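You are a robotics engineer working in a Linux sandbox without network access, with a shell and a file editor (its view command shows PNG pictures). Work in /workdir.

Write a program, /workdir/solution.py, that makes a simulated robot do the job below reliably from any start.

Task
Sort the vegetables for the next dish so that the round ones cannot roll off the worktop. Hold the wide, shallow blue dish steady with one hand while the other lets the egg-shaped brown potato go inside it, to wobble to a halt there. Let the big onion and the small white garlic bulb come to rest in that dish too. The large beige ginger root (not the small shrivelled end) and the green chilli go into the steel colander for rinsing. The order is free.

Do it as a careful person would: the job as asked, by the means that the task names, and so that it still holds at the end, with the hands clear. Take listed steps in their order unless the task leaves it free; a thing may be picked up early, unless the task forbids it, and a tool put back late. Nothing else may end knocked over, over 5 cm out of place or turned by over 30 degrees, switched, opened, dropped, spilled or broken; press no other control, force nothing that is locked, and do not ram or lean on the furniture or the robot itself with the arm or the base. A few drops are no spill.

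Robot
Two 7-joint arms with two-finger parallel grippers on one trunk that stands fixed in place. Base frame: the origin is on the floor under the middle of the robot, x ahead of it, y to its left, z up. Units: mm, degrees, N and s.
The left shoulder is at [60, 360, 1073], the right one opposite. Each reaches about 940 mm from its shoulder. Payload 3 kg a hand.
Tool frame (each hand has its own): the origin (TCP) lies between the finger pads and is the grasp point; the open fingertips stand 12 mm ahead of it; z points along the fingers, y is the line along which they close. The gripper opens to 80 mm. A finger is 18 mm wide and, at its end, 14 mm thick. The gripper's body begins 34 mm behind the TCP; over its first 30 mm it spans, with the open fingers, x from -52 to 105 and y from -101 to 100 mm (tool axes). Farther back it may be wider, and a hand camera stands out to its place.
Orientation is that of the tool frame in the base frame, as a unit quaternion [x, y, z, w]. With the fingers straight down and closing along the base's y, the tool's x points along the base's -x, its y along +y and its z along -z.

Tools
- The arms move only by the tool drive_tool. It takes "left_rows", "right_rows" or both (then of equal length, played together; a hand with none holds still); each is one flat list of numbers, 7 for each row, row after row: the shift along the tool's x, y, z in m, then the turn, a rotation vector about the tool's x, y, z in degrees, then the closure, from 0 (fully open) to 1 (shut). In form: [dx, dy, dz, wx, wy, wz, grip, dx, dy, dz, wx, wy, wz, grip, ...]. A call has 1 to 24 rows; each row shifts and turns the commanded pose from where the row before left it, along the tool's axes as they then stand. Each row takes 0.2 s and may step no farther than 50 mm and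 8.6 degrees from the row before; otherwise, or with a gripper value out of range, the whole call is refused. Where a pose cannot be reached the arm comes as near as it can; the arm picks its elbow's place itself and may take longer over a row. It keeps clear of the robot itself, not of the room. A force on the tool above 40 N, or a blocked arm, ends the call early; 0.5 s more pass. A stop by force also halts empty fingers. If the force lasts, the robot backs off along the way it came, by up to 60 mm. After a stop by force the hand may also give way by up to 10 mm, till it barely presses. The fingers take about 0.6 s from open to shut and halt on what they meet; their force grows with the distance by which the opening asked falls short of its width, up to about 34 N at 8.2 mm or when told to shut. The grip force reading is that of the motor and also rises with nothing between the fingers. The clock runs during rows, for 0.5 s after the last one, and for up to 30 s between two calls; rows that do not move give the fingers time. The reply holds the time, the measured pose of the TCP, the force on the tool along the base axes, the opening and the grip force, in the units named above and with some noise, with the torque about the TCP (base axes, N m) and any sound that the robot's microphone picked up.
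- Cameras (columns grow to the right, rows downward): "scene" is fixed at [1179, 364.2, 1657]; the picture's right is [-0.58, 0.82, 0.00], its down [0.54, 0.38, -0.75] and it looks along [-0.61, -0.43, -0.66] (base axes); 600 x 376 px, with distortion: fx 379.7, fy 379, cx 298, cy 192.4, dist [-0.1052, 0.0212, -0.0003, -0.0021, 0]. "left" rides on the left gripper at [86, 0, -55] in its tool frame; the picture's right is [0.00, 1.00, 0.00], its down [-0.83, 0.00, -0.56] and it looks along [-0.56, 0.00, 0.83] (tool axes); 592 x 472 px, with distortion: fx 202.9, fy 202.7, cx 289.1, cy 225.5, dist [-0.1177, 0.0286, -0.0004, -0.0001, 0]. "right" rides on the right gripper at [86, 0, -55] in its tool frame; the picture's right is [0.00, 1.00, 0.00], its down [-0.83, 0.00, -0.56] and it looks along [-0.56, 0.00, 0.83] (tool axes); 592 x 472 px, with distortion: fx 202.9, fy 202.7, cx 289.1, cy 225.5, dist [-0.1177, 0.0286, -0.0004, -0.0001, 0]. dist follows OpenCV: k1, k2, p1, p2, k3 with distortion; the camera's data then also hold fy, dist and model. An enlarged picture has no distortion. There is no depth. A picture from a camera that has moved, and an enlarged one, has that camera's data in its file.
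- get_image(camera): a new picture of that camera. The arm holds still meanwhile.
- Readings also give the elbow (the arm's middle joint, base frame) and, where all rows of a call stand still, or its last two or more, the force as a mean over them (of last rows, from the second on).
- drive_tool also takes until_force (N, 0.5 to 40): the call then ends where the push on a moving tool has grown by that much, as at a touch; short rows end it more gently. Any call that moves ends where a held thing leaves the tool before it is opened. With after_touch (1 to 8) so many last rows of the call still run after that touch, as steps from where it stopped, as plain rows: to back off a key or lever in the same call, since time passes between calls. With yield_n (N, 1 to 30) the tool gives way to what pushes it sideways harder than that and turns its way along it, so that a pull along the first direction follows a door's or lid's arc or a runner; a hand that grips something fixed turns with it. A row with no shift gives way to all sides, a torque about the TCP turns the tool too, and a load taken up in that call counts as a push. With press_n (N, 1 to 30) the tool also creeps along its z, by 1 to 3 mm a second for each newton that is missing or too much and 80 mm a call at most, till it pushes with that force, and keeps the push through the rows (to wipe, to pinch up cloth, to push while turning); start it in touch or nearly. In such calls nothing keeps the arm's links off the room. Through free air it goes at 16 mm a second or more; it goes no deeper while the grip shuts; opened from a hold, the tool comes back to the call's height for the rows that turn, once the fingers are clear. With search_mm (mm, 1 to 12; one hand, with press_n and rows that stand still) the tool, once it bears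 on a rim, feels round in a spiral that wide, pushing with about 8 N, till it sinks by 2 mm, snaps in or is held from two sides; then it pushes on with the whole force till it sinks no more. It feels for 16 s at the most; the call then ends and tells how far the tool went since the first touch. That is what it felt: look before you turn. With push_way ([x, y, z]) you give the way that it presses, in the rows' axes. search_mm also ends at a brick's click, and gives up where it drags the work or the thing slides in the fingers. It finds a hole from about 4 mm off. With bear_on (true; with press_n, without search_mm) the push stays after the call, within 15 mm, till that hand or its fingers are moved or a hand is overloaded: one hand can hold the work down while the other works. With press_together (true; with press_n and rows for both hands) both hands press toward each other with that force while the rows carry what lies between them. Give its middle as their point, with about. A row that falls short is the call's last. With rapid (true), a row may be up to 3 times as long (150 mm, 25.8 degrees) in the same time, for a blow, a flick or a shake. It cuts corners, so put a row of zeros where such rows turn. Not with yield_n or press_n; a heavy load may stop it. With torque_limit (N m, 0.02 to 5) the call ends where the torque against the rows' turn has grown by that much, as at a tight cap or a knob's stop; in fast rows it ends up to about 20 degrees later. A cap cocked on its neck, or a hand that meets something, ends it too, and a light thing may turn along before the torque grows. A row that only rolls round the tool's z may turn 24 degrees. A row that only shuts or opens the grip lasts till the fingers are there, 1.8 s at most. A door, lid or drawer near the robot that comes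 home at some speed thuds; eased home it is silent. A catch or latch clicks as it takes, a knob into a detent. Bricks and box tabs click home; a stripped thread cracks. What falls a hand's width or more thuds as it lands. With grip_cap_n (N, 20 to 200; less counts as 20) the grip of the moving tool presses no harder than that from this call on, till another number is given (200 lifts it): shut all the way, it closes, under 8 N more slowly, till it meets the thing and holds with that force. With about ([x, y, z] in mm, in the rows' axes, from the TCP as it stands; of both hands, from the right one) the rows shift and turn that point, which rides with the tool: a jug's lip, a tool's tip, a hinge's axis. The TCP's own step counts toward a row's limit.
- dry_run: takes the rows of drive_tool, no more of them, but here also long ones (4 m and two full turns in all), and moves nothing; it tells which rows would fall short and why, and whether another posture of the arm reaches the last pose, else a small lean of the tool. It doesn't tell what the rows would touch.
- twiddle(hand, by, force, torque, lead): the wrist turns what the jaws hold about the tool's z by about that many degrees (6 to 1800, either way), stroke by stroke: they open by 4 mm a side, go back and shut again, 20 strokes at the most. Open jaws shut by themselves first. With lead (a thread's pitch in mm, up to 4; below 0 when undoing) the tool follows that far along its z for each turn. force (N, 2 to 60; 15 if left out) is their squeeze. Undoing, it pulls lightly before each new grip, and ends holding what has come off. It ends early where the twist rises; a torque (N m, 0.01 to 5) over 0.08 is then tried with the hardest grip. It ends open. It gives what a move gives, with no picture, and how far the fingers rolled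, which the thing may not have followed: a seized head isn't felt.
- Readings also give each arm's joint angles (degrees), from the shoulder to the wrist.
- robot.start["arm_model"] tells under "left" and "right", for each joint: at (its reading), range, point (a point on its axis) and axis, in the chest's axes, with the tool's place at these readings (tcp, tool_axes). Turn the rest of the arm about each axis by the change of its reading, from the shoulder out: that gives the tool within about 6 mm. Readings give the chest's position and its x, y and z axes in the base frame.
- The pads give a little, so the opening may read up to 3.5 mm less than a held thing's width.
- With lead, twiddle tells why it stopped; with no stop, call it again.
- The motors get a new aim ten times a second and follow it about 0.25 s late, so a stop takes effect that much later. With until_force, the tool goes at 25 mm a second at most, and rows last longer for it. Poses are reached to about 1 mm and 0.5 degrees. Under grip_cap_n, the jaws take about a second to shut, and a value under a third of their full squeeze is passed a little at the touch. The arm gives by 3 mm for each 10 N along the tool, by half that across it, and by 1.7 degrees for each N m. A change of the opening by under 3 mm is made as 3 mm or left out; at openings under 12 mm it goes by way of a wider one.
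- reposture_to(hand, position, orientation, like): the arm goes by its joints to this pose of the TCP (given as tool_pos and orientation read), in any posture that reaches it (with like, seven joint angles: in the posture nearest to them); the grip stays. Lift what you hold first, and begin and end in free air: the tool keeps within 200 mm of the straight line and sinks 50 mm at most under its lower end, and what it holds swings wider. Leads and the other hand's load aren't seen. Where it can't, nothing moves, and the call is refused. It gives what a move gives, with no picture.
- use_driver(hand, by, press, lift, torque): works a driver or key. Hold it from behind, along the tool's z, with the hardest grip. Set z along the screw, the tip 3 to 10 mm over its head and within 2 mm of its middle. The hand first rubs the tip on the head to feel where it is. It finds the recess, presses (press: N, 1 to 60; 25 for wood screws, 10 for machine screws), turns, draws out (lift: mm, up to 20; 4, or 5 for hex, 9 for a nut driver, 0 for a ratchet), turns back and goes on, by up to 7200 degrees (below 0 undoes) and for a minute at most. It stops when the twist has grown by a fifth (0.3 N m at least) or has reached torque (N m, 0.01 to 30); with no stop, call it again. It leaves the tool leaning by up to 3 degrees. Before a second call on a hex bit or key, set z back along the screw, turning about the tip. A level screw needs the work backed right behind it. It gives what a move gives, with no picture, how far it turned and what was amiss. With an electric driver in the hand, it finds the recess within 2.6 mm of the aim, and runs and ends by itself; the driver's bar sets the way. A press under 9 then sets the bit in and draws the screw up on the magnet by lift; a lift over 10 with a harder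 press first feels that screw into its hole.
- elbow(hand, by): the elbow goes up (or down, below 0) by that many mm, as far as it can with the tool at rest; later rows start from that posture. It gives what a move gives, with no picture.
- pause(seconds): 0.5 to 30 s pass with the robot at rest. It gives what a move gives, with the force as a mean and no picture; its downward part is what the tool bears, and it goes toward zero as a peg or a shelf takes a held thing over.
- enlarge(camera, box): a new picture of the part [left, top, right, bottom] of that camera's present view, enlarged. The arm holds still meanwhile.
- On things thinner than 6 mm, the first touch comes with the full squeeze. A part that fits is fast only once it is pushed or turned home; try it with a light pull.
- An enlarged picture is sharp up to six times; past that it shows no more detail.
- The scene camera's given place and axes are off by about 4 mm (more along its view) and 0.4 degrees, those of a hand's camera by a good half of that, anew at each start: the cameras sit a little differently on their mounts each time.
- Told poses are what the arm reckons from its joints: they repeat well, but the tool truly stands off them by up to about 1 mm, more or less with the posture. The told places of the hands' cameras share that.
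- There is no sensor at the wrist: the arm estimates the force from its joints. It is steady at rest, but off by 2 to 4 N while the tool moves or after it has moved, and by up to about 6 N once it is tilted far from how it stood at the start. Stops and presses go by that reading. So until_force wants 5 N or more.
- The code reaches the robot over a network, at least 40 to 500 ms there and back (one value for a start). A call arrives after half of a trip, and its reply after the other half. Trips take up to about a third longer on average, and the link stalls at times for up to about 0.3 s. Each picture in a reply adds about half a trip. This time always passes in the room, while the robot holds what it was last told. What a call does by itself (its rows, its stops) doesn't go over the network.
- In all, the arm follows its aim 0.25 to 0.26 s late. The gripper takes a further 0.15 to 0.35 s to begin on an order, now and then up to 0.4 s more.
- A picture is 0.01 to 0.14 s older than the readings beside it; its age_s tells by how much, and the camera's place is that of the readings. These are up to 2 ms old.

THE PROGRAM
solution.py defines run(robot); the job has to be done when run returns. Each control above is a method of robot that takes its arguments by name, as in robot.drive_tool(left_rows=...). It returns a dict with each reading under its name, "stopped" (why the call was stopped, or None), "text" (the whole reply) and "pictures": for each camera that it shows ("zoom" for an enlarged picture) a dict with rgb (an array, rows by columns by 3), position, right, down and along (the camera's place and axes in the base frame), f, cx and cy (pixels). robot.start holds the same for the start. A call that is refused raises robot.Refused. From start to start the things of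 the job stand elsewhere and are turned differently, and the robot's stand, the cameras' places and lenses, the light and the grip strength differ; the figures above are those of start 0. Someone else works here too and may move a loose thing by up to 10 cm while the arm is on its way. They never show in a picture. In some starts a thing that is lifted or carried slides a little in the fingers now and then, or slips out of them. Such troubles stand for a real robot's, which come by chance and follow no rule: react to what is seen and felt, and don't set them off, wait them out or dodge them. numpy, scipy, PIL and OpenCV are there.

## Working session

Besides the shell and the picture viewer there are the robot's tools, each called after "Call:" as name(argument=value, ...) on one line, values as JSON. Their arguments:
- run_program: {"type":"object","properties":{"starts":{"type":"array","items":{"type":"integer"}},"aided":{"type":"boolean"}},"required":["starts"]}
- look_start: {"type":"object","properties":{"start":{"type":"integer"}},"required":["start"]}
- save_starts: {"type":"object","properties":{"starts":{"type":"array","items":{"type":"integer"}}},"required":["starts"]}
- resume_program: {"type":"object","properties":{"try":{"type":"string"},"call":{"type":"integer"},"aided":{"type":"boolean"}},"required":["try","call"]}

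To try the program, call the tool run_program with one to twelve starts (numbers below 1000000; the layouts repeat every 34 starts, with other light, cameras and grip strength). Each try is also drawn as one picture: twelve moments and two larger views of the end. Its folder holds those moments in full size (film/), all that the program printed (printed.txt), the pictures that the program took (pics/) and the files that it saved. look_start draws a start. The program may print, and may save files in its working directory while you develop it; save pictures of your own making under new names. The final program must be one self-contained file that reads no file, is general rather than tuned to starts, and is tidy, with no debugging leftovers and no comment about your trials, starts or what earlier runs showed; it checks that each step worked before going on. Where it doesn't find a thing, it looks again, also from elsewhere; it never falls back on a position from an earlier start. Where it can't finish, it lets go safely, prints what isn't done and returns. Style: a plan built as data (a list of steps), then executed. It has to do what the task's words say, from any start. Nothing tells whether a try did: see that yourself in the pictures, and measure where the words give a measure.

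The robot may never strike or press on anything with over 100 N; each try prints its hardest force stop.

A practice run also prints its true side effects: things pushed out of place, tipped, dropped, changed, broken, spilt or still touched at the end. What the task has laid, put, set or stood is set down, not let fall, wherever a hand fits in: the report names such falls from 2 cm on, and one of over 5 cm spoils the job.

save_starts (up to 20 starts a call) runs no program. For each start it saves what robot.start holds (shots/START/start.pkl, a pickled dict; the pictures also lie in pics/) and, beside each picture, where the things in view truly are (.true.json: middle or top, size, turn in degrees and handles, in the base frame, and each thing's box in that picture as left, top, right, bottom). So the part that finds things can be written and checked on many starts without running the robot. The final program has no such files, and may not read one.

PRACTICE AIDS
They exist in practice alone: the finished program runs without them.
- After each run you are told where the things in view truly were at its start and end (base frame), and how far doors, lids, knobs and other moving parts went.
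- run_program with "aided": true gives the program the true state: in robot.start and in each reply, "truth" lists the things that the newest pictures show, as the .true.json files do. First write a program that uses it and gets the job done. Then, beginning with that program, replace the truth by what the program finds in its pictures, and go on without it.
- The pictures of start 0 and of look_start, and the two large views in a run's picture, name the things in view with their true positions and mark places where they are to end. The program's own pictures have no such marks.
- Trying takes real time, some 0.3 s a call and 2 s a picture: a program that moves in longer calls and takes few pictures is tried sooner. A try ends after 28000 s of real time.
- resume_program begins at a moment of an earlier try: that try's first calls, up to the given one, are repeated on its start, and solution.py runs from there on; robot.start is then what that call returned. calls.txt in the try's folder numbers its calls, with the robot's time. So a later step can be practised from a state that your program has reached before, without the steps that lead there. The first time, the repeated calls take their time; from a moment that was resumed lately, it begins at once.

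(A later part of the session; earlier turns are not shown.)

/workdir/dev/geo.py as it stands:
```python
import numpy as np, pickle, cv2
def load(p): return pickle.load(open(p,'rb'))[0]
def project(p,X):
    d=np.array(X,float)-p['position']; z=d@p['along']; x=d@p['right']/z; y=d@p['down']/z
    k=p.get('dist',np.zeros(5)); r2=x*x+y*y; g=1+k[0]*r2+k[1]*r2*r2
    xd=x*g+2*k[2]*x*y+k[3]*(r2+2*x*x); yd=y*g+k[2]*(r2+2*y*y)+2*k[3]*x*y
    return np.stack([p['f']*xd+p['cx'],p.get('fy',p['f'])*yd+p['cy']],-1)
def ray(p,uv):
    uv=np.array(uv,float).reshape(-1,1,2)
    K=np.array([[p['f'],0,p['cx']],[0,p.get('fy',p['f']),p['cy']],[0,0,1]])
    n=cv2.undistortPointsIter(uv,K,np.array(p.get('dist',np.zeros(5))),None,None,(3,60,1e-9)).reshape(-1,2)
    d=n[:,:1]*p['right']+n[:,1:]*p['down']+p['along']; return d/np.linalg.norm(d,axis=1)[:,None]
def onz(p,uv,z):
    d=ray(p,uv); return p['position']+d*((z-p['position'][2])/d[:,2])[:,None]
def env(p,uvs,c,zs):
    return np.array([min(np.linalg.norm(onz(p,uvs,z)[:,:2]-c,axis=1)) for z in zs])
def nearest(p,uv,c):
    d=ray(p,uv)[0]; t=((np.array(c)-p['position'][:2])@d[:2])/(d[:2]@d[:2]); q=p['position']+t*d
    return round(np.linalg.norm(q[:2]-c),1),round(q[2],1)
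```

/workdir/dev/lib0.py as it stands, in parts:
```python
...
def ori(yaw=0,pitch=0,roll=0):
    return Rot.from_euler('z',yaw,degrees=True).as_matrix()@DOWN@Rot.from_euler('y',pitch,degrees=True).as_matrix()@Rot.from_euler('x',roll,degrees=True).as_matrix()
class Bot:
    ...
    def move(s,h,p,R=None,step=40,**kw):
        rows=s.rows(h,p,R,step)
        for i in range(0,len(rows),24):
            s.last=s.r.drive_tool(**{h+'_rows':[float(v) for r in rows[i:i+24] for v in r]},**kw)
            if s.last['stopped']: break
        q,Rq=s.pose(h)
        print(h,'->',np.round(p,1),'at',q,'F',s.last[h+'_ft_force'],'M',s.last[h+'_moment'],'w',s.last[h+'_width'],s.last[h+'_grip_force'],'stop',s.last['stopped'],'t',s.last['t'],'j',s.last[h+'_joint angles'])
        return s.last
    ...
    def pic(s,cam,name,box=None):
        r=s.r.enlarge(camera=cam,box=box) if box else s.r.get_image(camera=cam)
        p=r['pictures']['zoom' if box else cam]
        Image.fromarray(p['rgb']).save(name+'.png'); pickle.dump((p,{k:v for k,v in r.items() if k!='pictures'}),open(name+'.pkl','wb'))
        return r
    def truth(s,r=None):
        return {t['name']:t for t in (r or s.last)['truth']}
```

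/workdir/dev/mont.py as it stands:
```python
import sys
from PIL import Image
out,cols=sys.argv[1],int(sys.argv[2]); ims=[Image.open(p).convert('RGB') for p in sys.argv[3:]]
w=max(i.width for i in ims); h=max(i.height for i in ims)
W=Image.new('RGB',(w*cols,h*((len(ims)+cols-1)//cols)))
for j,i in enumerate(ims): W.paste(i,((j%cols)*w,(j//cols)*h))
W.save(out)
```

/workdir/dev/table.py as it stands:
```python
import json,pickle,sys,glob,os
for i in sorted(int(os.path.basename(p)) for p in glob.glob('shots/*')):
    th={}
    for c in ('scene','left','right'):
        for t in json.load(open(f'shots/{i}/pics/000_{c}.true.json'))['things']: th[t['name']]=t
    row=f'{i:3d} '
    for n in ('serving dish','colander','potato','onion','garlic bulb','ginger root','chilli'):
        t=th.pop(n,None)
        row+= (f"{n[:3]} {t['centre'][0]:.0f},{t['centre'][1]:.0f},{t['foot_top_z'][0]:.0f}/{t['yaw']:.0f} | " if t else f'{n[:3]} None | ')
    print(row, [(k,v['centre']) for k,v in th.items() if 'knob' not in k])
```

Call:
run_program(starts=[0], aided=true)

```text
start 0: the program ran to its end; ended at 93 s after 71 calls; force stops 0; side effects: colander was pushed out of place; colander is still touched; picture: runs/004_start0/film.png
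truly, at the start (base frame, mm): potato middle [732.0, 308.0, 926.0], turned -3.0 degrees; serving dish middle [640.0, -50.0, 922.0], turned -90.0 degrees; onion middle [568.0, 232.0, 939.0], turned -20.0 degrees; garlic bulb middle [633.0, 110.0, 926.0], turned -78.0 degrees; ginger root middle [710.0, -256.0, 914.0], turned 15.0 degrees; colander middle [630.0, -480.0, 962.0], turned -90.0 degrees; chilli middle [560.0, -240.0, 911.0], turned -90.0 degrees
truly, at the end (base frame, mm): potato middle [732.0, 308.0, 926.0], turned -3.0 degrees; serving dish middle [636.0, -53.0, 922.0], turned -87.0 degrees; onion middle [568.0, 232.0, 939.0], turned -20.0 degrees; garlic bulb middle [633.0, 110.0, 926.0], turned -78.0 degrees; ginger root middle [710.0, -256.0, 914.0], turned 15.0 degrees; colander middle [630.0, -483.0, 1083.0], turned 0.0 degrees; chilli middle [560.0, -240.0, 911.0], turned -90.0 degrees; middle burner knob middle [827.0, -350.0, 917.0], turned to 0.0 degrees (shut 0.0, open 170.0); red silicone spatula middle [943.0, -449.0, 912.0], turned -82.0 degrees; left burner knob middle [827.0, -230.0, 917.0], turned to 0.0 degrees (shut 0.0, open 170.0); right burner knob middle [827.0, -740.0, 917.0], turned to 0.0 degrees (shut 0.0, open 170.0); whole chayote middle [890.0, 170.0, 952.0], turned -150.0 degrees
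truly, parts that move: left burner knob turns from 0 (shut) to 170 (open) degrees: 0 at the start, 0 to 0 on the way, 0 at the end; middle burner knob turns from 0 (shut) to 170 (open) degrees: 0 at the start, 0 to 0 on the way, 0 at the end; store cupboard door turns from 0 (shut) to 108 (open) degrees: 0 at the start, 0 to 0 on the way, 0 at the end; right burner knob turns from 0 (shut) to 170 (open) degrees: 0 at the start, 0 to 0 on the way, 0 at the end; left pan cupboard door turns from 0 (shut) to 108 (open) degrees: 0 at the start, 0 to 0 on the way, 0 at the end
0.11, -0.05, -0.05] w 39.6 0.1 stop None t 68.7 j [10.1, 0.4, 19.0, 140.5, 55.3, 10.4, 21.8]
   dish ([636.0, -53.0, 922.0], 0, -87.0, [900.0, 945.0])
right jaw 1 w 0.0 12.7 F [0.1, 0.1, -0.1] M [-0.16, -0.06, -0.1] None 71.3
right -> [ 600 -250 1100] at [ 599.9 -250.9 1100.9] F [-1.0, 1.0, -1.0] M [-0.09, -0.14, -0.09] w 0.0 12.3 stop None t 73.8 j [0.6, -0.6, 10.8, 114.8, -0.1, 66.0, 11.2]
right -> [ 630. -480. 1060.] at [ 629.6 -479.4 1059.9] F [-0.5, 0.7, -0.6] M [-0.08, -0.04, 0.02] w 0.0 12.1 stop None t 75.7 j [-11.0, 6.5, -0.9, 112.0, 0.2, 61.7, -11.9]
right -> [ 630. -480.  985.] at [ 629.7 -479.2  984.5] F [0.8, 2.2, -0.1] M [-0.13, -0.02, 0.03] w 0.0 12.0 stop None t 76.8 j [-10.9, 11.1, -1.0, 117.7, 0.2, 50.7, -11.8]
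right -> [ 630. -480.  925.] at [ 630.8 -479.2  939.5] F [-0.5, 1.2, -0.8] M [-0.08, 0.13, 0.07] w 0.0 12.4 stop stopped in row 17 (right hand): the force on the tool changed by as much as was asked; the commanded pose now lies on the row's line, as far along as the tool got t 80.9 j [-10.9, 15.6, -1.0, 118.5, 0.4, 46.5, -12.3]
{'name': 'colander', 'centre': [629.0, -480.0, 963.0], 'size': [300.0, 236.0, 125.0], 'yaw': -90.0, 'tilt': 0, 'foot_top_z': [900.0, 1025.0], 'handles': [[630.0, -627.0, 1021.0], [629.0, -333.0, 1021.0]]}
right -> [ 630. -480. 1060.] at [ 629.1 -480.  1058.1] F [-0.6, 0.2, -5.2] M [-0.06, 0.01, 0.01] w 0.0 12.3 stop None t 82.7 j [-10.7, 6.1, -1.2, 112.9, -0.2, 60.5, -11.9]
right -> [ 630. -480. 1060.] at [ 629.7 -480.3 1061.1] F [-1.1, 1.5, -3.8] M [-0.04, -0.08, -0.03] w 0.0 11.9 stop None t 85.8 j [-14.3, 6.3, 2.4, 112.1, -0.2, 61.6, -102.0]
right -> [ 630. -480.  985.] at [ 629.7 -479.6  985.9] F [-0.6, 0.8, -2.4] M [-0.1, -0.16, -0.02] w 0.0 12.8 stop None t 87.0 j [-14.1, 11.2, 2.3, 117.2, -0.4, 51.6, -101.1]
right -> [ 630. -480.  925.] at [ 629.7 -479.3  939.7] F [1.0, 0.0, 0.4] M [-0.25, 0.07, -0.01] w 0.0 12.7 stop stopped in row 19 (right hand): the force on the tool changed by as much as was asked; the commanded pose now lies on the row's line, as far along as the tool got t 91.5 j [-13.7, 15.1, 2.1, 119.3, -1.8, 45.5, -100.3]
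{'name': 'colander', 'centre': [630.0, -480.0, 963.0], 'size': [300.0, 236.0, 125.0], 'yaw': 0.0, 'tilt': 0, 'foot_top_z': [900.0, 1026.0], 'handles': [[777.0, -481.0, 1022.0], [483.0, -480.0, 1021.0]]}
right -> [ 630. -480. 1060.] at [ 629.6 -482.  1059.1] F [-1.8, 0.2, -4.5] M [-0.06, -0.16, -0.01] w 0.0 12.5 stop None t 93.3 j [-14.5, 6.5, 2.4, 112.0, 0.4, 61.5, -102.2]
```

```bash
cd /workdir; head -56 runs/004_start0/printed.txt | cut -c1-260 | sed 's/stop None//; s/ j \[.*//' ; d=runs/004_start0; python3 dev/mont.py view/a.png 3 $d/hold0.png $d/hold1.png $d/hold2.png $d/hold3.png $d/holdh3.png $d/col0.png
```

```text
left -> [ 560  330 1200] at [ 560.4  330.8 1199.5] F [-1.1, 1.3, 2.3] M [-0.11, -0.17, 0.09] w 80.0 0.0  t 1.6
right -> [ 571.4 -118.6 1100. ] at [ 570.3 -117.9 1100.6] F [-0.2, 1.4, -0.6] M [-0.13, -0.08, -0.07] w 80.0 0.1  t 3.7
right jaw 0.25 w 60.1 0.0 F [-0.7, 1.3, -0.9] M [-0.09, -0.01, 0.07] None 5.0
right -> [ 572.1 -117.9  996. ] at [ 571.7 -117.5  996.5] F [0.9, -0.1, 0.7] M [0.07, -0.04, 0.02] w 60.1 0.0  t 6.3
right -> [ 572.1 -117.9  946. ] at [ 572.4 -117.8  945.9] F [0.6, -0.5, -0.1] M [0.05, 0.01, -0.01] w 60.1 0.1  t 9.0
right -> [ 572.1 -117.9  946. ] at [ 572.5 -117.9  946. ] F [0.6, -0.5, -0.3] M [0.03, 0.02, -0.01] w 60.1 0.1  t 9.8
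right jaw 1 w 37.6 18.1 F [0.7, -1.1, 3.2] M [0.37, -0.24, -0.25] None 11.9
right jaw 1 w 37.4 18.1 F [0.7, -1.3, 3.2] M [0.38, -0.22, -0.2] None 13.4
   dish ([639.0, -51.0, 922.0], 0, -89.0, [900.0, 945.0])
right jaw 0.25 w 59.5 0.1 F [-0.5, -0.3, -0.1] M [-0.01, 0.01, -0.01] None 15.4
right -> [ 572.1 -117.9  996. ] at [ 572.6 -117.5  995.4] F [-0.5, 0.6, -1.0] M [-0.05, -0.06, 0.02] w 59.5 0.2  t 16.5
   dish ([639.0, -51.0, 922.0], 0, -89.0, [900.0, 945.0])
right jaw 0.25 w 59.5 0.0 F [-0.1, 0.9, -0.6] M [-0.06, -0.03, -0.08] None 17.8
right -> [ 571.4 -118.6  995. ] at [ 571.2 -118.4  994.6] F [1.7, -0.3, 0.3] M [-0.09, 0.02, 0.06] w 59.5 0.1  t 19.1
right -> [ 571.4 -118.6  945. ] at [ 571.  -118.7  945. ] F [0.0, 0.1, 0.7] M [-0.07, -0.16, 0.15] w 59.5 0.0  t 21.7
right -> [ 571.4 -118.6  945. ] at [ 571.  -118.7  945.1] F [-0.4, 0.5, 0.6] M [-0.12, -0.17, 0.05] w 59.5 0.1  t 22.6
right jaw 1 w 32.1 17.4 F [-0.2, -1.5, 1.8] M [0.44, -0.41, -0.21] None 24.5
right jaw 1 w 32.0 17.3 F [0.3, -1.7, 2.0] M [0.42, -0.46, -0.25] None 26.0
   dish ([640.0, -50.0, 923.0], 0, -88.0, [899.0, 947.0])
right jaw 0.25 w 60.1 0.1 F [-2.0, -0.2, 0.2] M [-0.01, -0.19, 0.15] None 27.9
right -> [ 571.4 -118.6  995. ] at [ 571.8 -118.6  995. ] F [-0.4, -0.9, -1.2] M [0.04, -0.12, -0.05] w 60.1 0.0  t 29.0
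   dish ([640.0, -51.0, 922.0], 0, -88.0, [900.0, 945.0])
right jaw 0.25 w 60.1 0.0 F [-0.3, -0.7, -0.8] M [0.03, -0.1, -0.05] None 30.2
right -> [ 570.7 -119.3  994. ] at [ 570.7 -119.8  993.7] F [-0.8, 0.7, 1.2] M [-0.19, -0.16, -0.08] w 60.1 0.1  t 31.3
right -> [ 570.7 -119.3  944. ] at [ 570.6 -119.8  943.9] F [-0.9, 0.2, 0.6] M [-0.02, -0.22, 0.13] w 60.1 0.0  t 34.0
right -> [ 570.7 -119.3  944. ] at [ 570.7 -118.3  944.3] F [-0.3, 0.3, 0.8] M [-0.14, -0.12, 0.11] w 60.1 0.0  t 34.9
right jaw 1 w 23.8 18.8 F [2.0, 1.4, 2.7] M [0.26, -0.45, -0.19] None 37.2
right jaw 1 w 23.8 17.7 F [2.0, 1.7, 3.0] M [0.3, -0.47, -0.19] None 38.7
   dish ([638.0, -51.0, 923.0], 0, -88.0, [900.0, 946.0])
left -> [ 710.7   20.7 1040. ] at [ 710.4   20.4 1039.1] F [-0.7, 1.9, 0.7] M [-0.1, -0.1, 0.1] w 80.0 0.0  t 42.4
60 0 every row is in reach
left -> [ 710.7   20.7 1040. ] at [ 710.8   20.  1040.5] F [-1.1, 0.8, 2.3] M [-0.04, -0.17, 0.08] w 80.0 0.1  t 43.9
60 15 every row is in reach
left -> [ 6.895e+02 -5.000e-01  1.040e+03] at [ 689.8   -0.  1040.7] F [0.6, 0.9, 1.4] M [0.01, 0.11, 0.07] w 80.0 0.0  t 45.8
30 0 every row is in reach
left -> [ 6.895e+02 -5.000e-01  1.040e+03] at [ 689.1   -1.1 1040.1] F [-1.2, 0.7, 2.4] M [0.03, -0.19, 0.09] w 80.0 0.0  t 47.1
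30 15 every row is in reach
left -> [ 668.3  -21.7 1040. ] at [ 669.8  -19.8 1039.6] F [1.4, 1.5, 3.1] M [-0.04, 0.15, 0.11] w 80.0 0.0  t 48.4
0 0 every row is in reach
left -> [ 668.3  -21.7 1040. ] at [ 667.2  -24.  1040.2] F [-0.1, -0.8, 1.9] M [0.1, -0.04, 0.02] w 80.0 0.1  t 49.6
0 15 every row is in reach
left -> [ 560  330 1200] at [ 560.3  331.9 1198.7] F [-0.8, 0.3, 1.4] M [-0.03, -0.16, 0.14] w 80.0 0.0  t 52.7
right jaw 0.25 w 59.5 0.1 F [-0.5, 1.0, 1.0] M [-0.33, -0.17, -0.03] None 54.0
right -> [ 570.7 -119.3  994. ] at [ 570.7 -120.   994. ] F [0.4, 0.7, -0.6] M [-0.12, -0.1, -0.05] w 59.5 0.2  t 55.1
   dish ([636.0, -52.0, 922.0], 0, -88.0, [900.0, 945.0])
right jaw 0.5 w 40.2 0.1 F [0.6, 0.9, -0.6] M [-0.12, -0.11, -0.05] None 56.9
right -> [ 562.2 -127.8  994. ] at [ 563.1 -127.4  993.7] F [-0.2, 0.7, 2.1] M [-0.29, 0.05, -0.04] w 40.2 0.0  t 58.0
right -> [ 562.2 -127.8  944. ] at [ 561.8 -127.9  944.4] F [-0.3, -0.5, 2.7] M [-0.13, -0.14, 0.01] w 40.2 0.1  t 60.7
right -> [ 562.2 -127.8  944. ] at [ 562.2 -128.6  943.6] F [0.1, -0.4, 1.7] M [-0.07, -0.13, -0.04] w 40.2 0.0  t 61.6
right jaw 1 w 17.3 18.1 F [2.3, 1.9, 7.9] M [0.12, -0.37, -0.36] None 63.6
right jaw 1 w 17.2 18.1 F [2.1, 1.6, 8.0] M [0.11, -0.39, -0.37] None 65.1
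   dish ([636.0, -52.0, 923.0], 0, -88.0, [900.0, 945.0])
right jaw 0.5 w 39.6 0.0 F [-0.9, -0.6, 1.3] M [-0.16, -0.04, -0.15] None 67.6
right -> [ 562.2 -127.8  994. ] at [ 561.6 -127.3  990.3] F [0.4, -0.3, -0.2] M [-0.11, -0.05, -0.05] w 39.6 0.1  t 68.7
   dish ([636.0, -53.0, 922.0], 0, -87.0, [900.0, 945.0])
right jaw 1 w 0.0 12.7 F [0.1, 0.1, -0.1] M [-0.16, -0.06, -0.1] None 71.3
```

View /workdir/view/a.png

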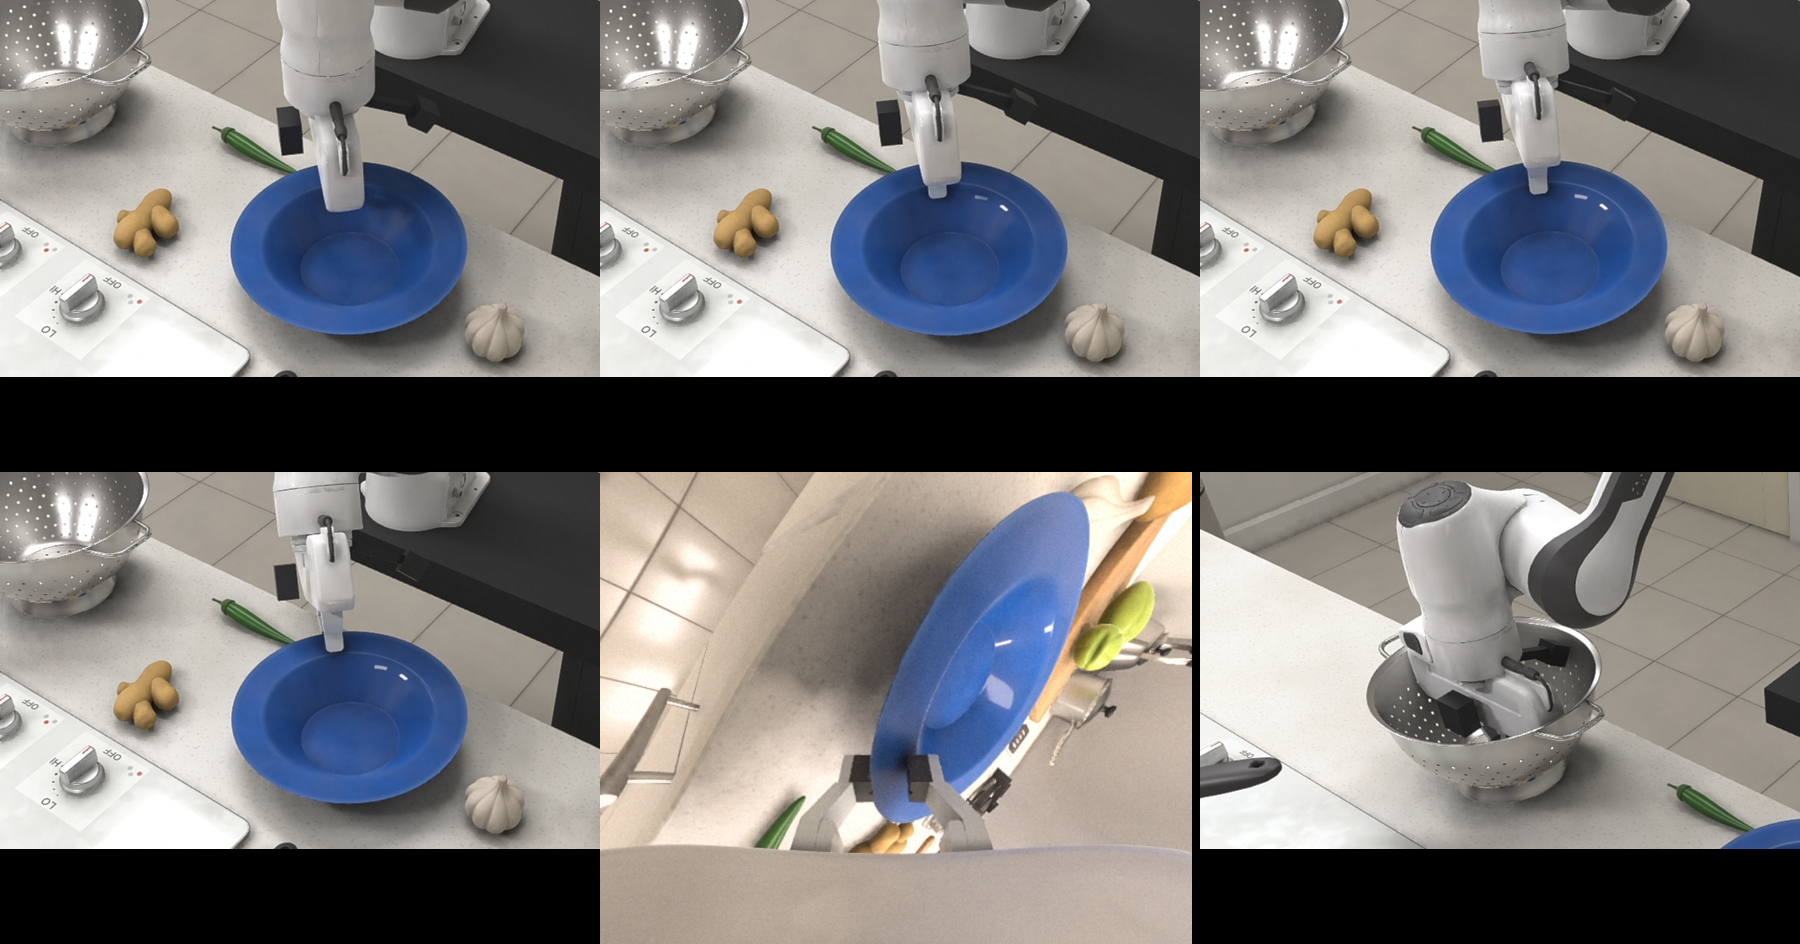

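Call:
save_starts(starts=[34,35,36,37,38,39,40,41,42,43,44,45,46,47,48,49,50,51,52,53])

```text
shots/34: start.pkl, pics/000_scene.true.json, pics/000_right.true.json, pics/000_left.true.json
shots/35: start.pkl, pics/000_scene.true.json, pics/000_right.true.json, pics/000_left.true.json
shots/36: start.pkl, pics/000_scene.true.json, pics/000_right.true.json, pics/000_left.true.json
shots/37: start.pkl, pics/000_scene.true.json, pics/000_right.true.json, pics/000_left.true.json
shots/38: start.pkl, pics/000_scene.true.json, pics/000_right.true.json, pics/000_left.true.json
shots/39: start.pkl, pics/000_scene.true.json, pics/000_right.true.json, pics/000_left.true.json
shots/40: start.pkl, pics/000_scene.true.json, pics/000_right.true.json, pics/000_left.true.json
shots/41: start.pkl, pics/000_scene.true.json, pics/000_right.true.json, pics/000_left.true.json
shots/42: start.pkl, pics/000_scene.true.json, pics/000_right.true.json, pics/000_left.true.json
shots/43: start.pkl, pics/000_scene.true.json, pics/000_right.true.json, pics/000_left.true.json
shots/44: start.pkl, pics/000_scene.true.json, pics/000_right.true.json, pics/000_left.true.json
shots/45: start.pkl, pics/000_scene.true.json, pics/000_right.true.json, pics/000_left.true.json
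shots/46: start.pkl, pics/000_scene.true.json, pics/000_right.true.json, pics/000_left.true.json
shots/47: start.pkl, pics/000_scene.true.json, pics/000_right.true.json, pics/000_left.true.json
shots/48: start.pkl, pics/000_scene.true.json, pics/000_right.true.json, pics/000_left.true.json
shots/49: start.pkl, pics/000_scene.true.json, pics/000_right.true.json, pics/000_left.true.json
shots/50: start.pkl, pics/000_scene.true.json, pics/000_right.true.json, pics/000_left.true.json
shots/51: start.pkl, pics/000_scene.true.json, pics/000_right.true.json, pics/000_left.true.json
shots/52: start.pkl, pics/000_scene.true.json, pics/000_right.true.json, pics/000_left.true.json
shots/53: start.pkl, pics/000_scene.true.json, pics/000_right.true.json, pics/000_left.true.json
```

Call:
save_starts(starts=[68,69,70,71,72,73,74,75,76,77,78,79,80,81,82,83,84,85,86,87])

```text
shots/68: start.pkl, pics/000_scene.true.json, pics/000_right.true.json, pics/000_left.true.json
shots/69: start.pkl, pics/000_scene.true.json, pics/000_right.true.json, pics/000_left.true.json
shots/70: start.pkl, pics/000_scene.true.json, pics/000_right.true.json, pics/000_left.true.json
shots/71: start.pkl, pics/000_scene.true.json, pics/000_right.true.json, pics/000_left.true.json
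shots/72: start.pkl, pics/000_scene.true.json, pics/000_right.true.json, pics/000_left.true.json
shots/73: start.pkl, pics/000_scene.true.json, pics/000_right.true.json, pics/000_left.true.json
shots/74: start.pkl, pics/000_scene.true.json, pics/000_right.true.json, pics/000_left.true.json
shots/75: start.pkl, pics/000_scene.true.json, pics/000_right.true.json, pics/000_left.true.json
shots/76: start.pkl, pics/000_scene.true.json, pics/000_right.true.json, pics/000_left.true.json
shots/77: start.pkl, pics/000_scene.true.json, pics/000_right.true.json, pics/000_left.true.json
shots/78: start.pkl, pics/000_scene.true.json, pics/000_right.true.json, pics/000_left.true.json
shots/79: start.pkl, pics/000_scene.true.json, pics/000_right.true.json, pics/000_left.true.json
shots/80: start.pkl, pics/000_scene.true.json, pics/000_right.true.json, pics/000_left.true.json
shots/81: start.pkl, pics/000_scene.true.json, pics/000_right.true.json, pics/000_left.true.json
shots/82: start.pkl, pics/000_scene.true.json, pics/000_right.true.json, pics/000_left.true.json
shots/83: start.pkl, pics/000_scene.true.json, pics/000_right.true.json, pics/000_left.true.json
shots/84: start.pkl, pics/000_scene.true.json, pics/000_right.true.json, pics/000_left.true.json
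shots/85: start.pkl, pics/000_scene.true.json, pics/000_right.true.json, pics/000_left.true.json
shots/86: start.pkl, pics/000_scene.true.json, pics/000_right.true.json, pics/000_left.true.json
shots/87: start.pkl, pics/000_scene.true.json, pics/000_right.true.json, pics/000_left.true.json
```

Call:
save_starts(starts=[102,103,104,105,106,107,108,109,110,111,112,113,114,115,116,117,118,119,120,121])

```text
shots/102: start.pkl, pics/000_scene.true.json, pics/000_right.true.json, pics/000_left.true.json
shots/103: start.pkl, pics/000_scene.true.json, pics/000_right.true.json, pics/000_left.true.json
shots/104: start.pkl, pics/000_scene.true.json, pics/000_right.true.json, pics/000_left.true.json
shots/105: start.pkl, pics/000_scene.true.json, pics/000_right.true.json, pics/000_left.true.json
shots/106: start.pkl, pics/000_scene.true.json, pics/000_right.true.json, pics/000_left.true.json
shots/107: start.pkl, pics/000_scene.true.json, pics/000_right.true.json, pics/000_left.true.json
shots/108: start.pkl, pics/000_scene.true.json, pics/000_right.true.json, pics/000_left.true.json
shots/109: start.pkl, pics/000_scene.true.json, pics/000_right.true.json, pics/000_left.true.json
shots/110: start.pkl, pics/000_scene.true.json, pics/000_right.true.json, pics/000_left.true.json
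shots/111: start.pkl, pics/000_scene.true.json, pics/000_right.true.json, pics/000_left.true.json
shots/112: start.pkl, pics/000_scene.true.json, pics/000_right.true.json, pics/000_left.true.json
shots/113: start.pkl, pics/000_scene.true.json, pics/000_right.true.json, pics/000_left.true.json
shots/114: start.pkl, pics/000_scene.true.json, pics/000_right.true.json, pics/000_left.true.json
shots/115: start.pkl, pics/000_scene.true.json, pics/000_right.true.json, pics/000_left.true.json
shots/116: start.pkl, pics/000_scene.true.json, pics/000_right.true.json, pics/000_left.true.json
shots/117: start.pkl, pics/000_scene.true.json, pics/000_right.true.json, pics/000_left.true.json
shots/118: start.pkl, pics/000_scene.true.json, pics/000_right.true.json, pics/000_left.true.json
shots/119: start.pkl, pics/000_scene.true.json, pics/000_right.true.json, pics/000_left.true.json
shots/120: start.pkl, pics/000_scene.true.json, pics/000_right.true.json, pics/000_left.true.json
shots/121: start.pkl, pics/000_scene.true.json, pics/000_right.true.json, pics/000_left.true.json
```

```bash
cd /workdir; python3 dev/table.py | sed -n '21,24p;41,43p' | cut -c1-200
cat > dev/data.py <<'EOF'
import json,pickle,glob,os,numpy as np
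def starts():
    return sorted(int(os.path.basename(p)) for p in glob.glob('/workdir/shots/*'))
def shot(i):
    s=pickle.load(open(f'/workdir/shots/{i}/start.pkl','rb')); th={}
    for c in ('scene','left','right'):
        for t in json.load(open(f'/workdir/shots/{i}/pics/000_{c}.true.json'))['things']: th[t['name']]=t
    return s,th
EOF
python3 - <<'EOF'
import sys; sys.path.insert(0,'/workdir/dev')
from geo import *; from data import *
tiles=[]
for i in starts():
    s,th=shot(i); p=s['pictures']['left']; c=np.array(th['garlic bulb']['centre']); c[2]=920
    g=np.mgrid[-60:60:1.,-60:60:1.]; X=np.stack([c[0]+g[0],c[1]+g[1],0*g[0]+920],-1)
    uv=project(p,X).astype(np.float32); tiles.append(cv2.remap(p['rgb'],uv[...,0],uv[...,1],cv2.INTER_CUBIC))
W=np.vstack([np.hstack(tiles[k*10:k*10+10]) for k in range(8)])
cv2.imwrite('view/a.png',W[...,::-1])
print(sorted(set((shot(i)[0]['pictures']['left']['f'],shot(i)[0]['pictures']['left']['rgb'].shape) for i in starts())))
EOF
```

```text
 34 ser 640,-50,900/-90 | col 630,-480,900/-90 | pot 732,308,900/-3 | oni 568,232,900/-20 | gar 633,110,900/-78 | gin 710,-256,900/15 | chi 560,-240,900/-90 |  []
 35 ser 690,-100,900/-90 | col 680,-530,900/-90 | pot 650,357,900/-48 | oni 784,378,900/95 | gar 688,150,900/132 | gin 780,-328,900/-173 | chi 649,-305,900/-127 |  []
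 36 ser 690,0,900/-90 | col 680,-430,900/-90 | pot 604,435,900/94 | oni 773,306,900/27 | gar 589,186,900/40 | gin 740,-200,900/-90 | chi 620,-220,900/146 |  []
 37 ser 640,-50,900/-90 | col 630,-480,900/-90 | pot 606,363,900/150 | oni 741,265,900/176 | gar 753,132,900/81 | gin 717,-231,900/149 | chi 619,-244,900/-87 |  []
 68 ser 640,-50,900/-90 | col 630,-480,900/-90 | pot 732,308,900/-3 | oni 568,232,900/-20 | gar 633,110,900/-78 | gin 710,-256,900/15 | chi 560,-240,900/-90 |  []
 69 ser 690,-100,900/-90 | col 680,-530,900/-90 | pot 650,357,900/-48 | oni 784,378,900/95 | gar 688,150,900/132 | gin 780,-328,900/-173 | chi 649,-305,900/-127 |  []
 70 ser 690,0,900/-90 | col 680,-430,900/-90 | pot 604,435,900/94 | oni 773,306,900/27 | gar 589,186,900/40 | gin 740,-200,900/-90 | chi 620,-220,900/146 |  []
[(202.9, (472, 592, 3))]
```

View /workdir/view/a.png

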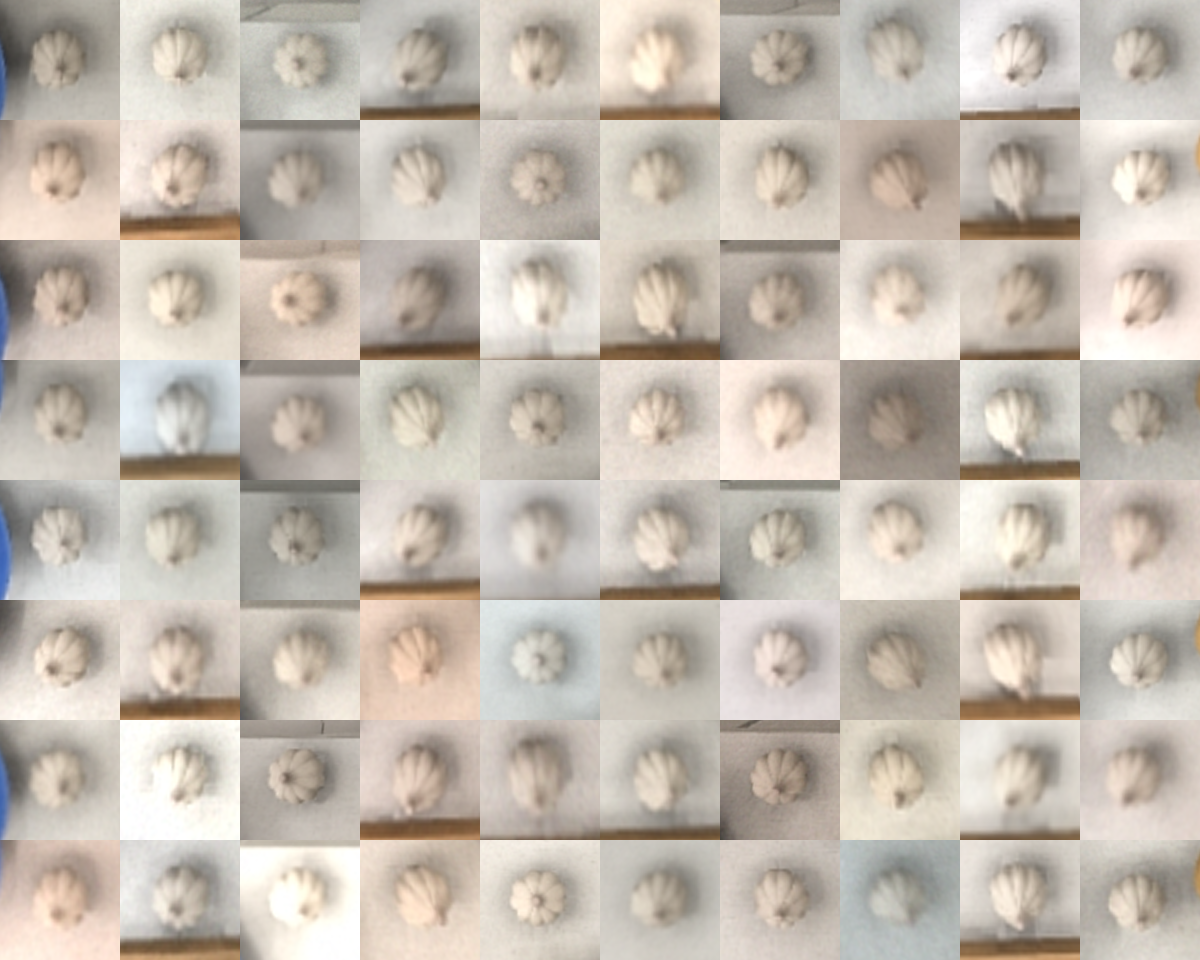

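```bash
cd /workdir; cat > dev/stats.py <<'EOF'
import sys; sys.path.insert(0,'/workdir/dev')
from geo import *; from data import *
def patch(p,c,r,z):
    g=np.mgrid[-r:r+1:1.5,-r:r+1:1.5]; m=np.hypot(*g)<=r; X=np.stack([c[0]+g[0],c[1]+g[1],0*g[0]+z],-1)
    uv=project(p,X).astype(np.float32); return cv2.remap(p['rgb'],uv[...,0],uv[...,1],cv2.INTER_LINEAR)[m].astype(float)
def feat(a):
    l=np.log(a+8); return np.stack([l.mean(-1),l[...,0]-l[...,2],l[...,1]-(l[...,0]+l[...,2])/2],-1)
S={}
for i in starts():
    s,th=shot(i)
    off=np.array([[0,0],[50,-50],[50,50],[0,0],[50,0],[50,0],[50,-50],[100,0],[50,50],[100,0],[0,-50],[50,0],[50,0],[50,50],[0,0],[50,50],[0,0],[0,0],[50,0],[0,0]][i%34])
    for cam,names,wc in (('left',{'potato':20,'onion':25,'garlic bulb':18,'serving dish':90,'board':15,'chayote':20},[640,250]),('right',{'ginger root':7,'chilli':4,'colander':70,'serving dish':90},[640,-250])):
        p=s['pictures'][cam]; w=np.median(feat(patch(p,wc+off,130,900)),0)
        S.setdefault(cam+' white',[]).append(w)
        th['board']={'centre':[830+off[0],300+off[1],922]}; th['chayote']={'centre':[890+off[0],170+off[1],952]}
        for n,r in names.items():
            c=th[n]['centre']; f=feat(patch(p,c,r,c[2] if n!='colander' else 1020))-w
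            S.setdefault(cam+' '+n,[]).append(np.median(f,0))
np.set_printoptions(precision=2,suppress=True,linewidth=200)
for k,v in S.items():
    v=np.array(v); q=np.percentile(v,[0,10,50,90,100],axis=0).T; print(f'{k:20s}','L',q[0],'warm',q[1],'green',q[2])
EOF
python3 dev/stats.py
cat > dev/e4.py <<'EOF'
def run(robot):
    b=Bot(robot); T=b.truth()
    b.move('left',[690,250,1150],ori(0,8)); b.move('right',[690,-330,1150],ori(0,8))
    b.pic('left','d_left'); b.pic('right','d_right')
    for n,z,yaw in (('potato',1020,-30),('onion',1030,20),('garlic bulb',1020,-60)):
        c=T[n]['centre']; b.move('left',[c[0],c[1],z],ori(yaw)); b.pic('left','d_'+n[:3])
    c=T['colander']['centre']; b.move('right',[c[0]+50,c[1],1160],ori(0,5)); b.pic('right','d_col')
    for n,z,yaw in (('ginger root',1040,-70),('chilli',1040,60)):
        c=T[n]['centre']; b.move('right',[c[0],c[1],z],ori(yaw)); b.pic('right','d_'+n[:3])
    c=T['serving dish']['centre']; b.move('right',[c[0]-60,c[1]-60,1040],ori(-45,0,-20)); b.pic('right','d_ser')
EOF
sed 's/^        print(h,.->.*$/        if s.last["stopped"] or np.linalg.norm(q-p)>4: print(h,p,q,s.last["stopped"])/' dev/lib0.py > dev/lib0q.py; cat dev/lib0q.py dev/e4.py > solution.py
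```

```text
left white           L [5.05 5.21 5.34 5.43 5.55] warm [-0.05  0.04  0.08  0.13  0.22] green [-0.01 -0.    0.01  0.02  0.03]
left potato          L [-0.65 -0.53 -0.44 -0.35 -0.26] warm [0.59 0.6  0.61 0.63 0.64] green [0.08 0.09 0.09 0.09 0.1 ]
left onion           L [-0.23 -0.18 -0.12 -0.04  0.04] warm [0.16 0.2  0.21 0.22 0.23] green [0.05 0.05 0.06 0.06 0.06]
left garlic bulb     L [-0.18 -0.13 -0.07 -0.    0.07] warm [0.02 0.07 0.08 0.09 0.1 ] green [-0.   -0.    0.    0.    0.01]
left serving dish    L [-0.8  -0.78 -0.72 -0.66 -0.62] warm [-1.07 -1.04 -1.01 -0.97 -0.94] green [-0.07 -0.06 -0.06 -0.05 -0.04]
left board           L [-0.73 -0.37 -0.31 -0.25 -0.18] warm [0.08 0.5  0.52 0.53 0.55] green [-0.    0.03  0.04  0.05  0.05]
left chayote         L [-0.56 -0.46 -0.35 -0.25 -0.16] warm [0.4  0.52 0.55 0.57 0.57] green [0.03 0.35 0.4  0.4  0.41]
right white          L [4.93 5.07 5.21 5.39 5.55] warm [-0.03  0.04  0.07  0.13  0.17] green [-0.02 -0.    0.01  0.02  0.05]
right ginger root    L [-0.45 -0.41 -0.31 -0.24 -0.21] warm [0.55 0.56 0.57 0.59 0.61] green [0.08 0.09 0.1  0.1  0.11]
right chilli         L [-1.21 -1.05 -0.92 -0.7  -0.2 ] warm [0.03 0.08 0.12 0.19 0.23] green [0.06 0.28 0.42 0.54 0.62]
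right colander       L [-0.52 -0.44 -0.39 -0.34 -0.3 ] warm [0.   0.   0.01 0.02 0.05] green [-0.   -0.   -0.   -0.    0.01]
right serving dish   L [-0.94 -0.88 -0.82 -0.74 -0.7 ] warm [-1.09 -1.07 -1.06 -1.05 -1.03] green [-0.05 -0.04 -0.04 -0.03 -0.03]
```

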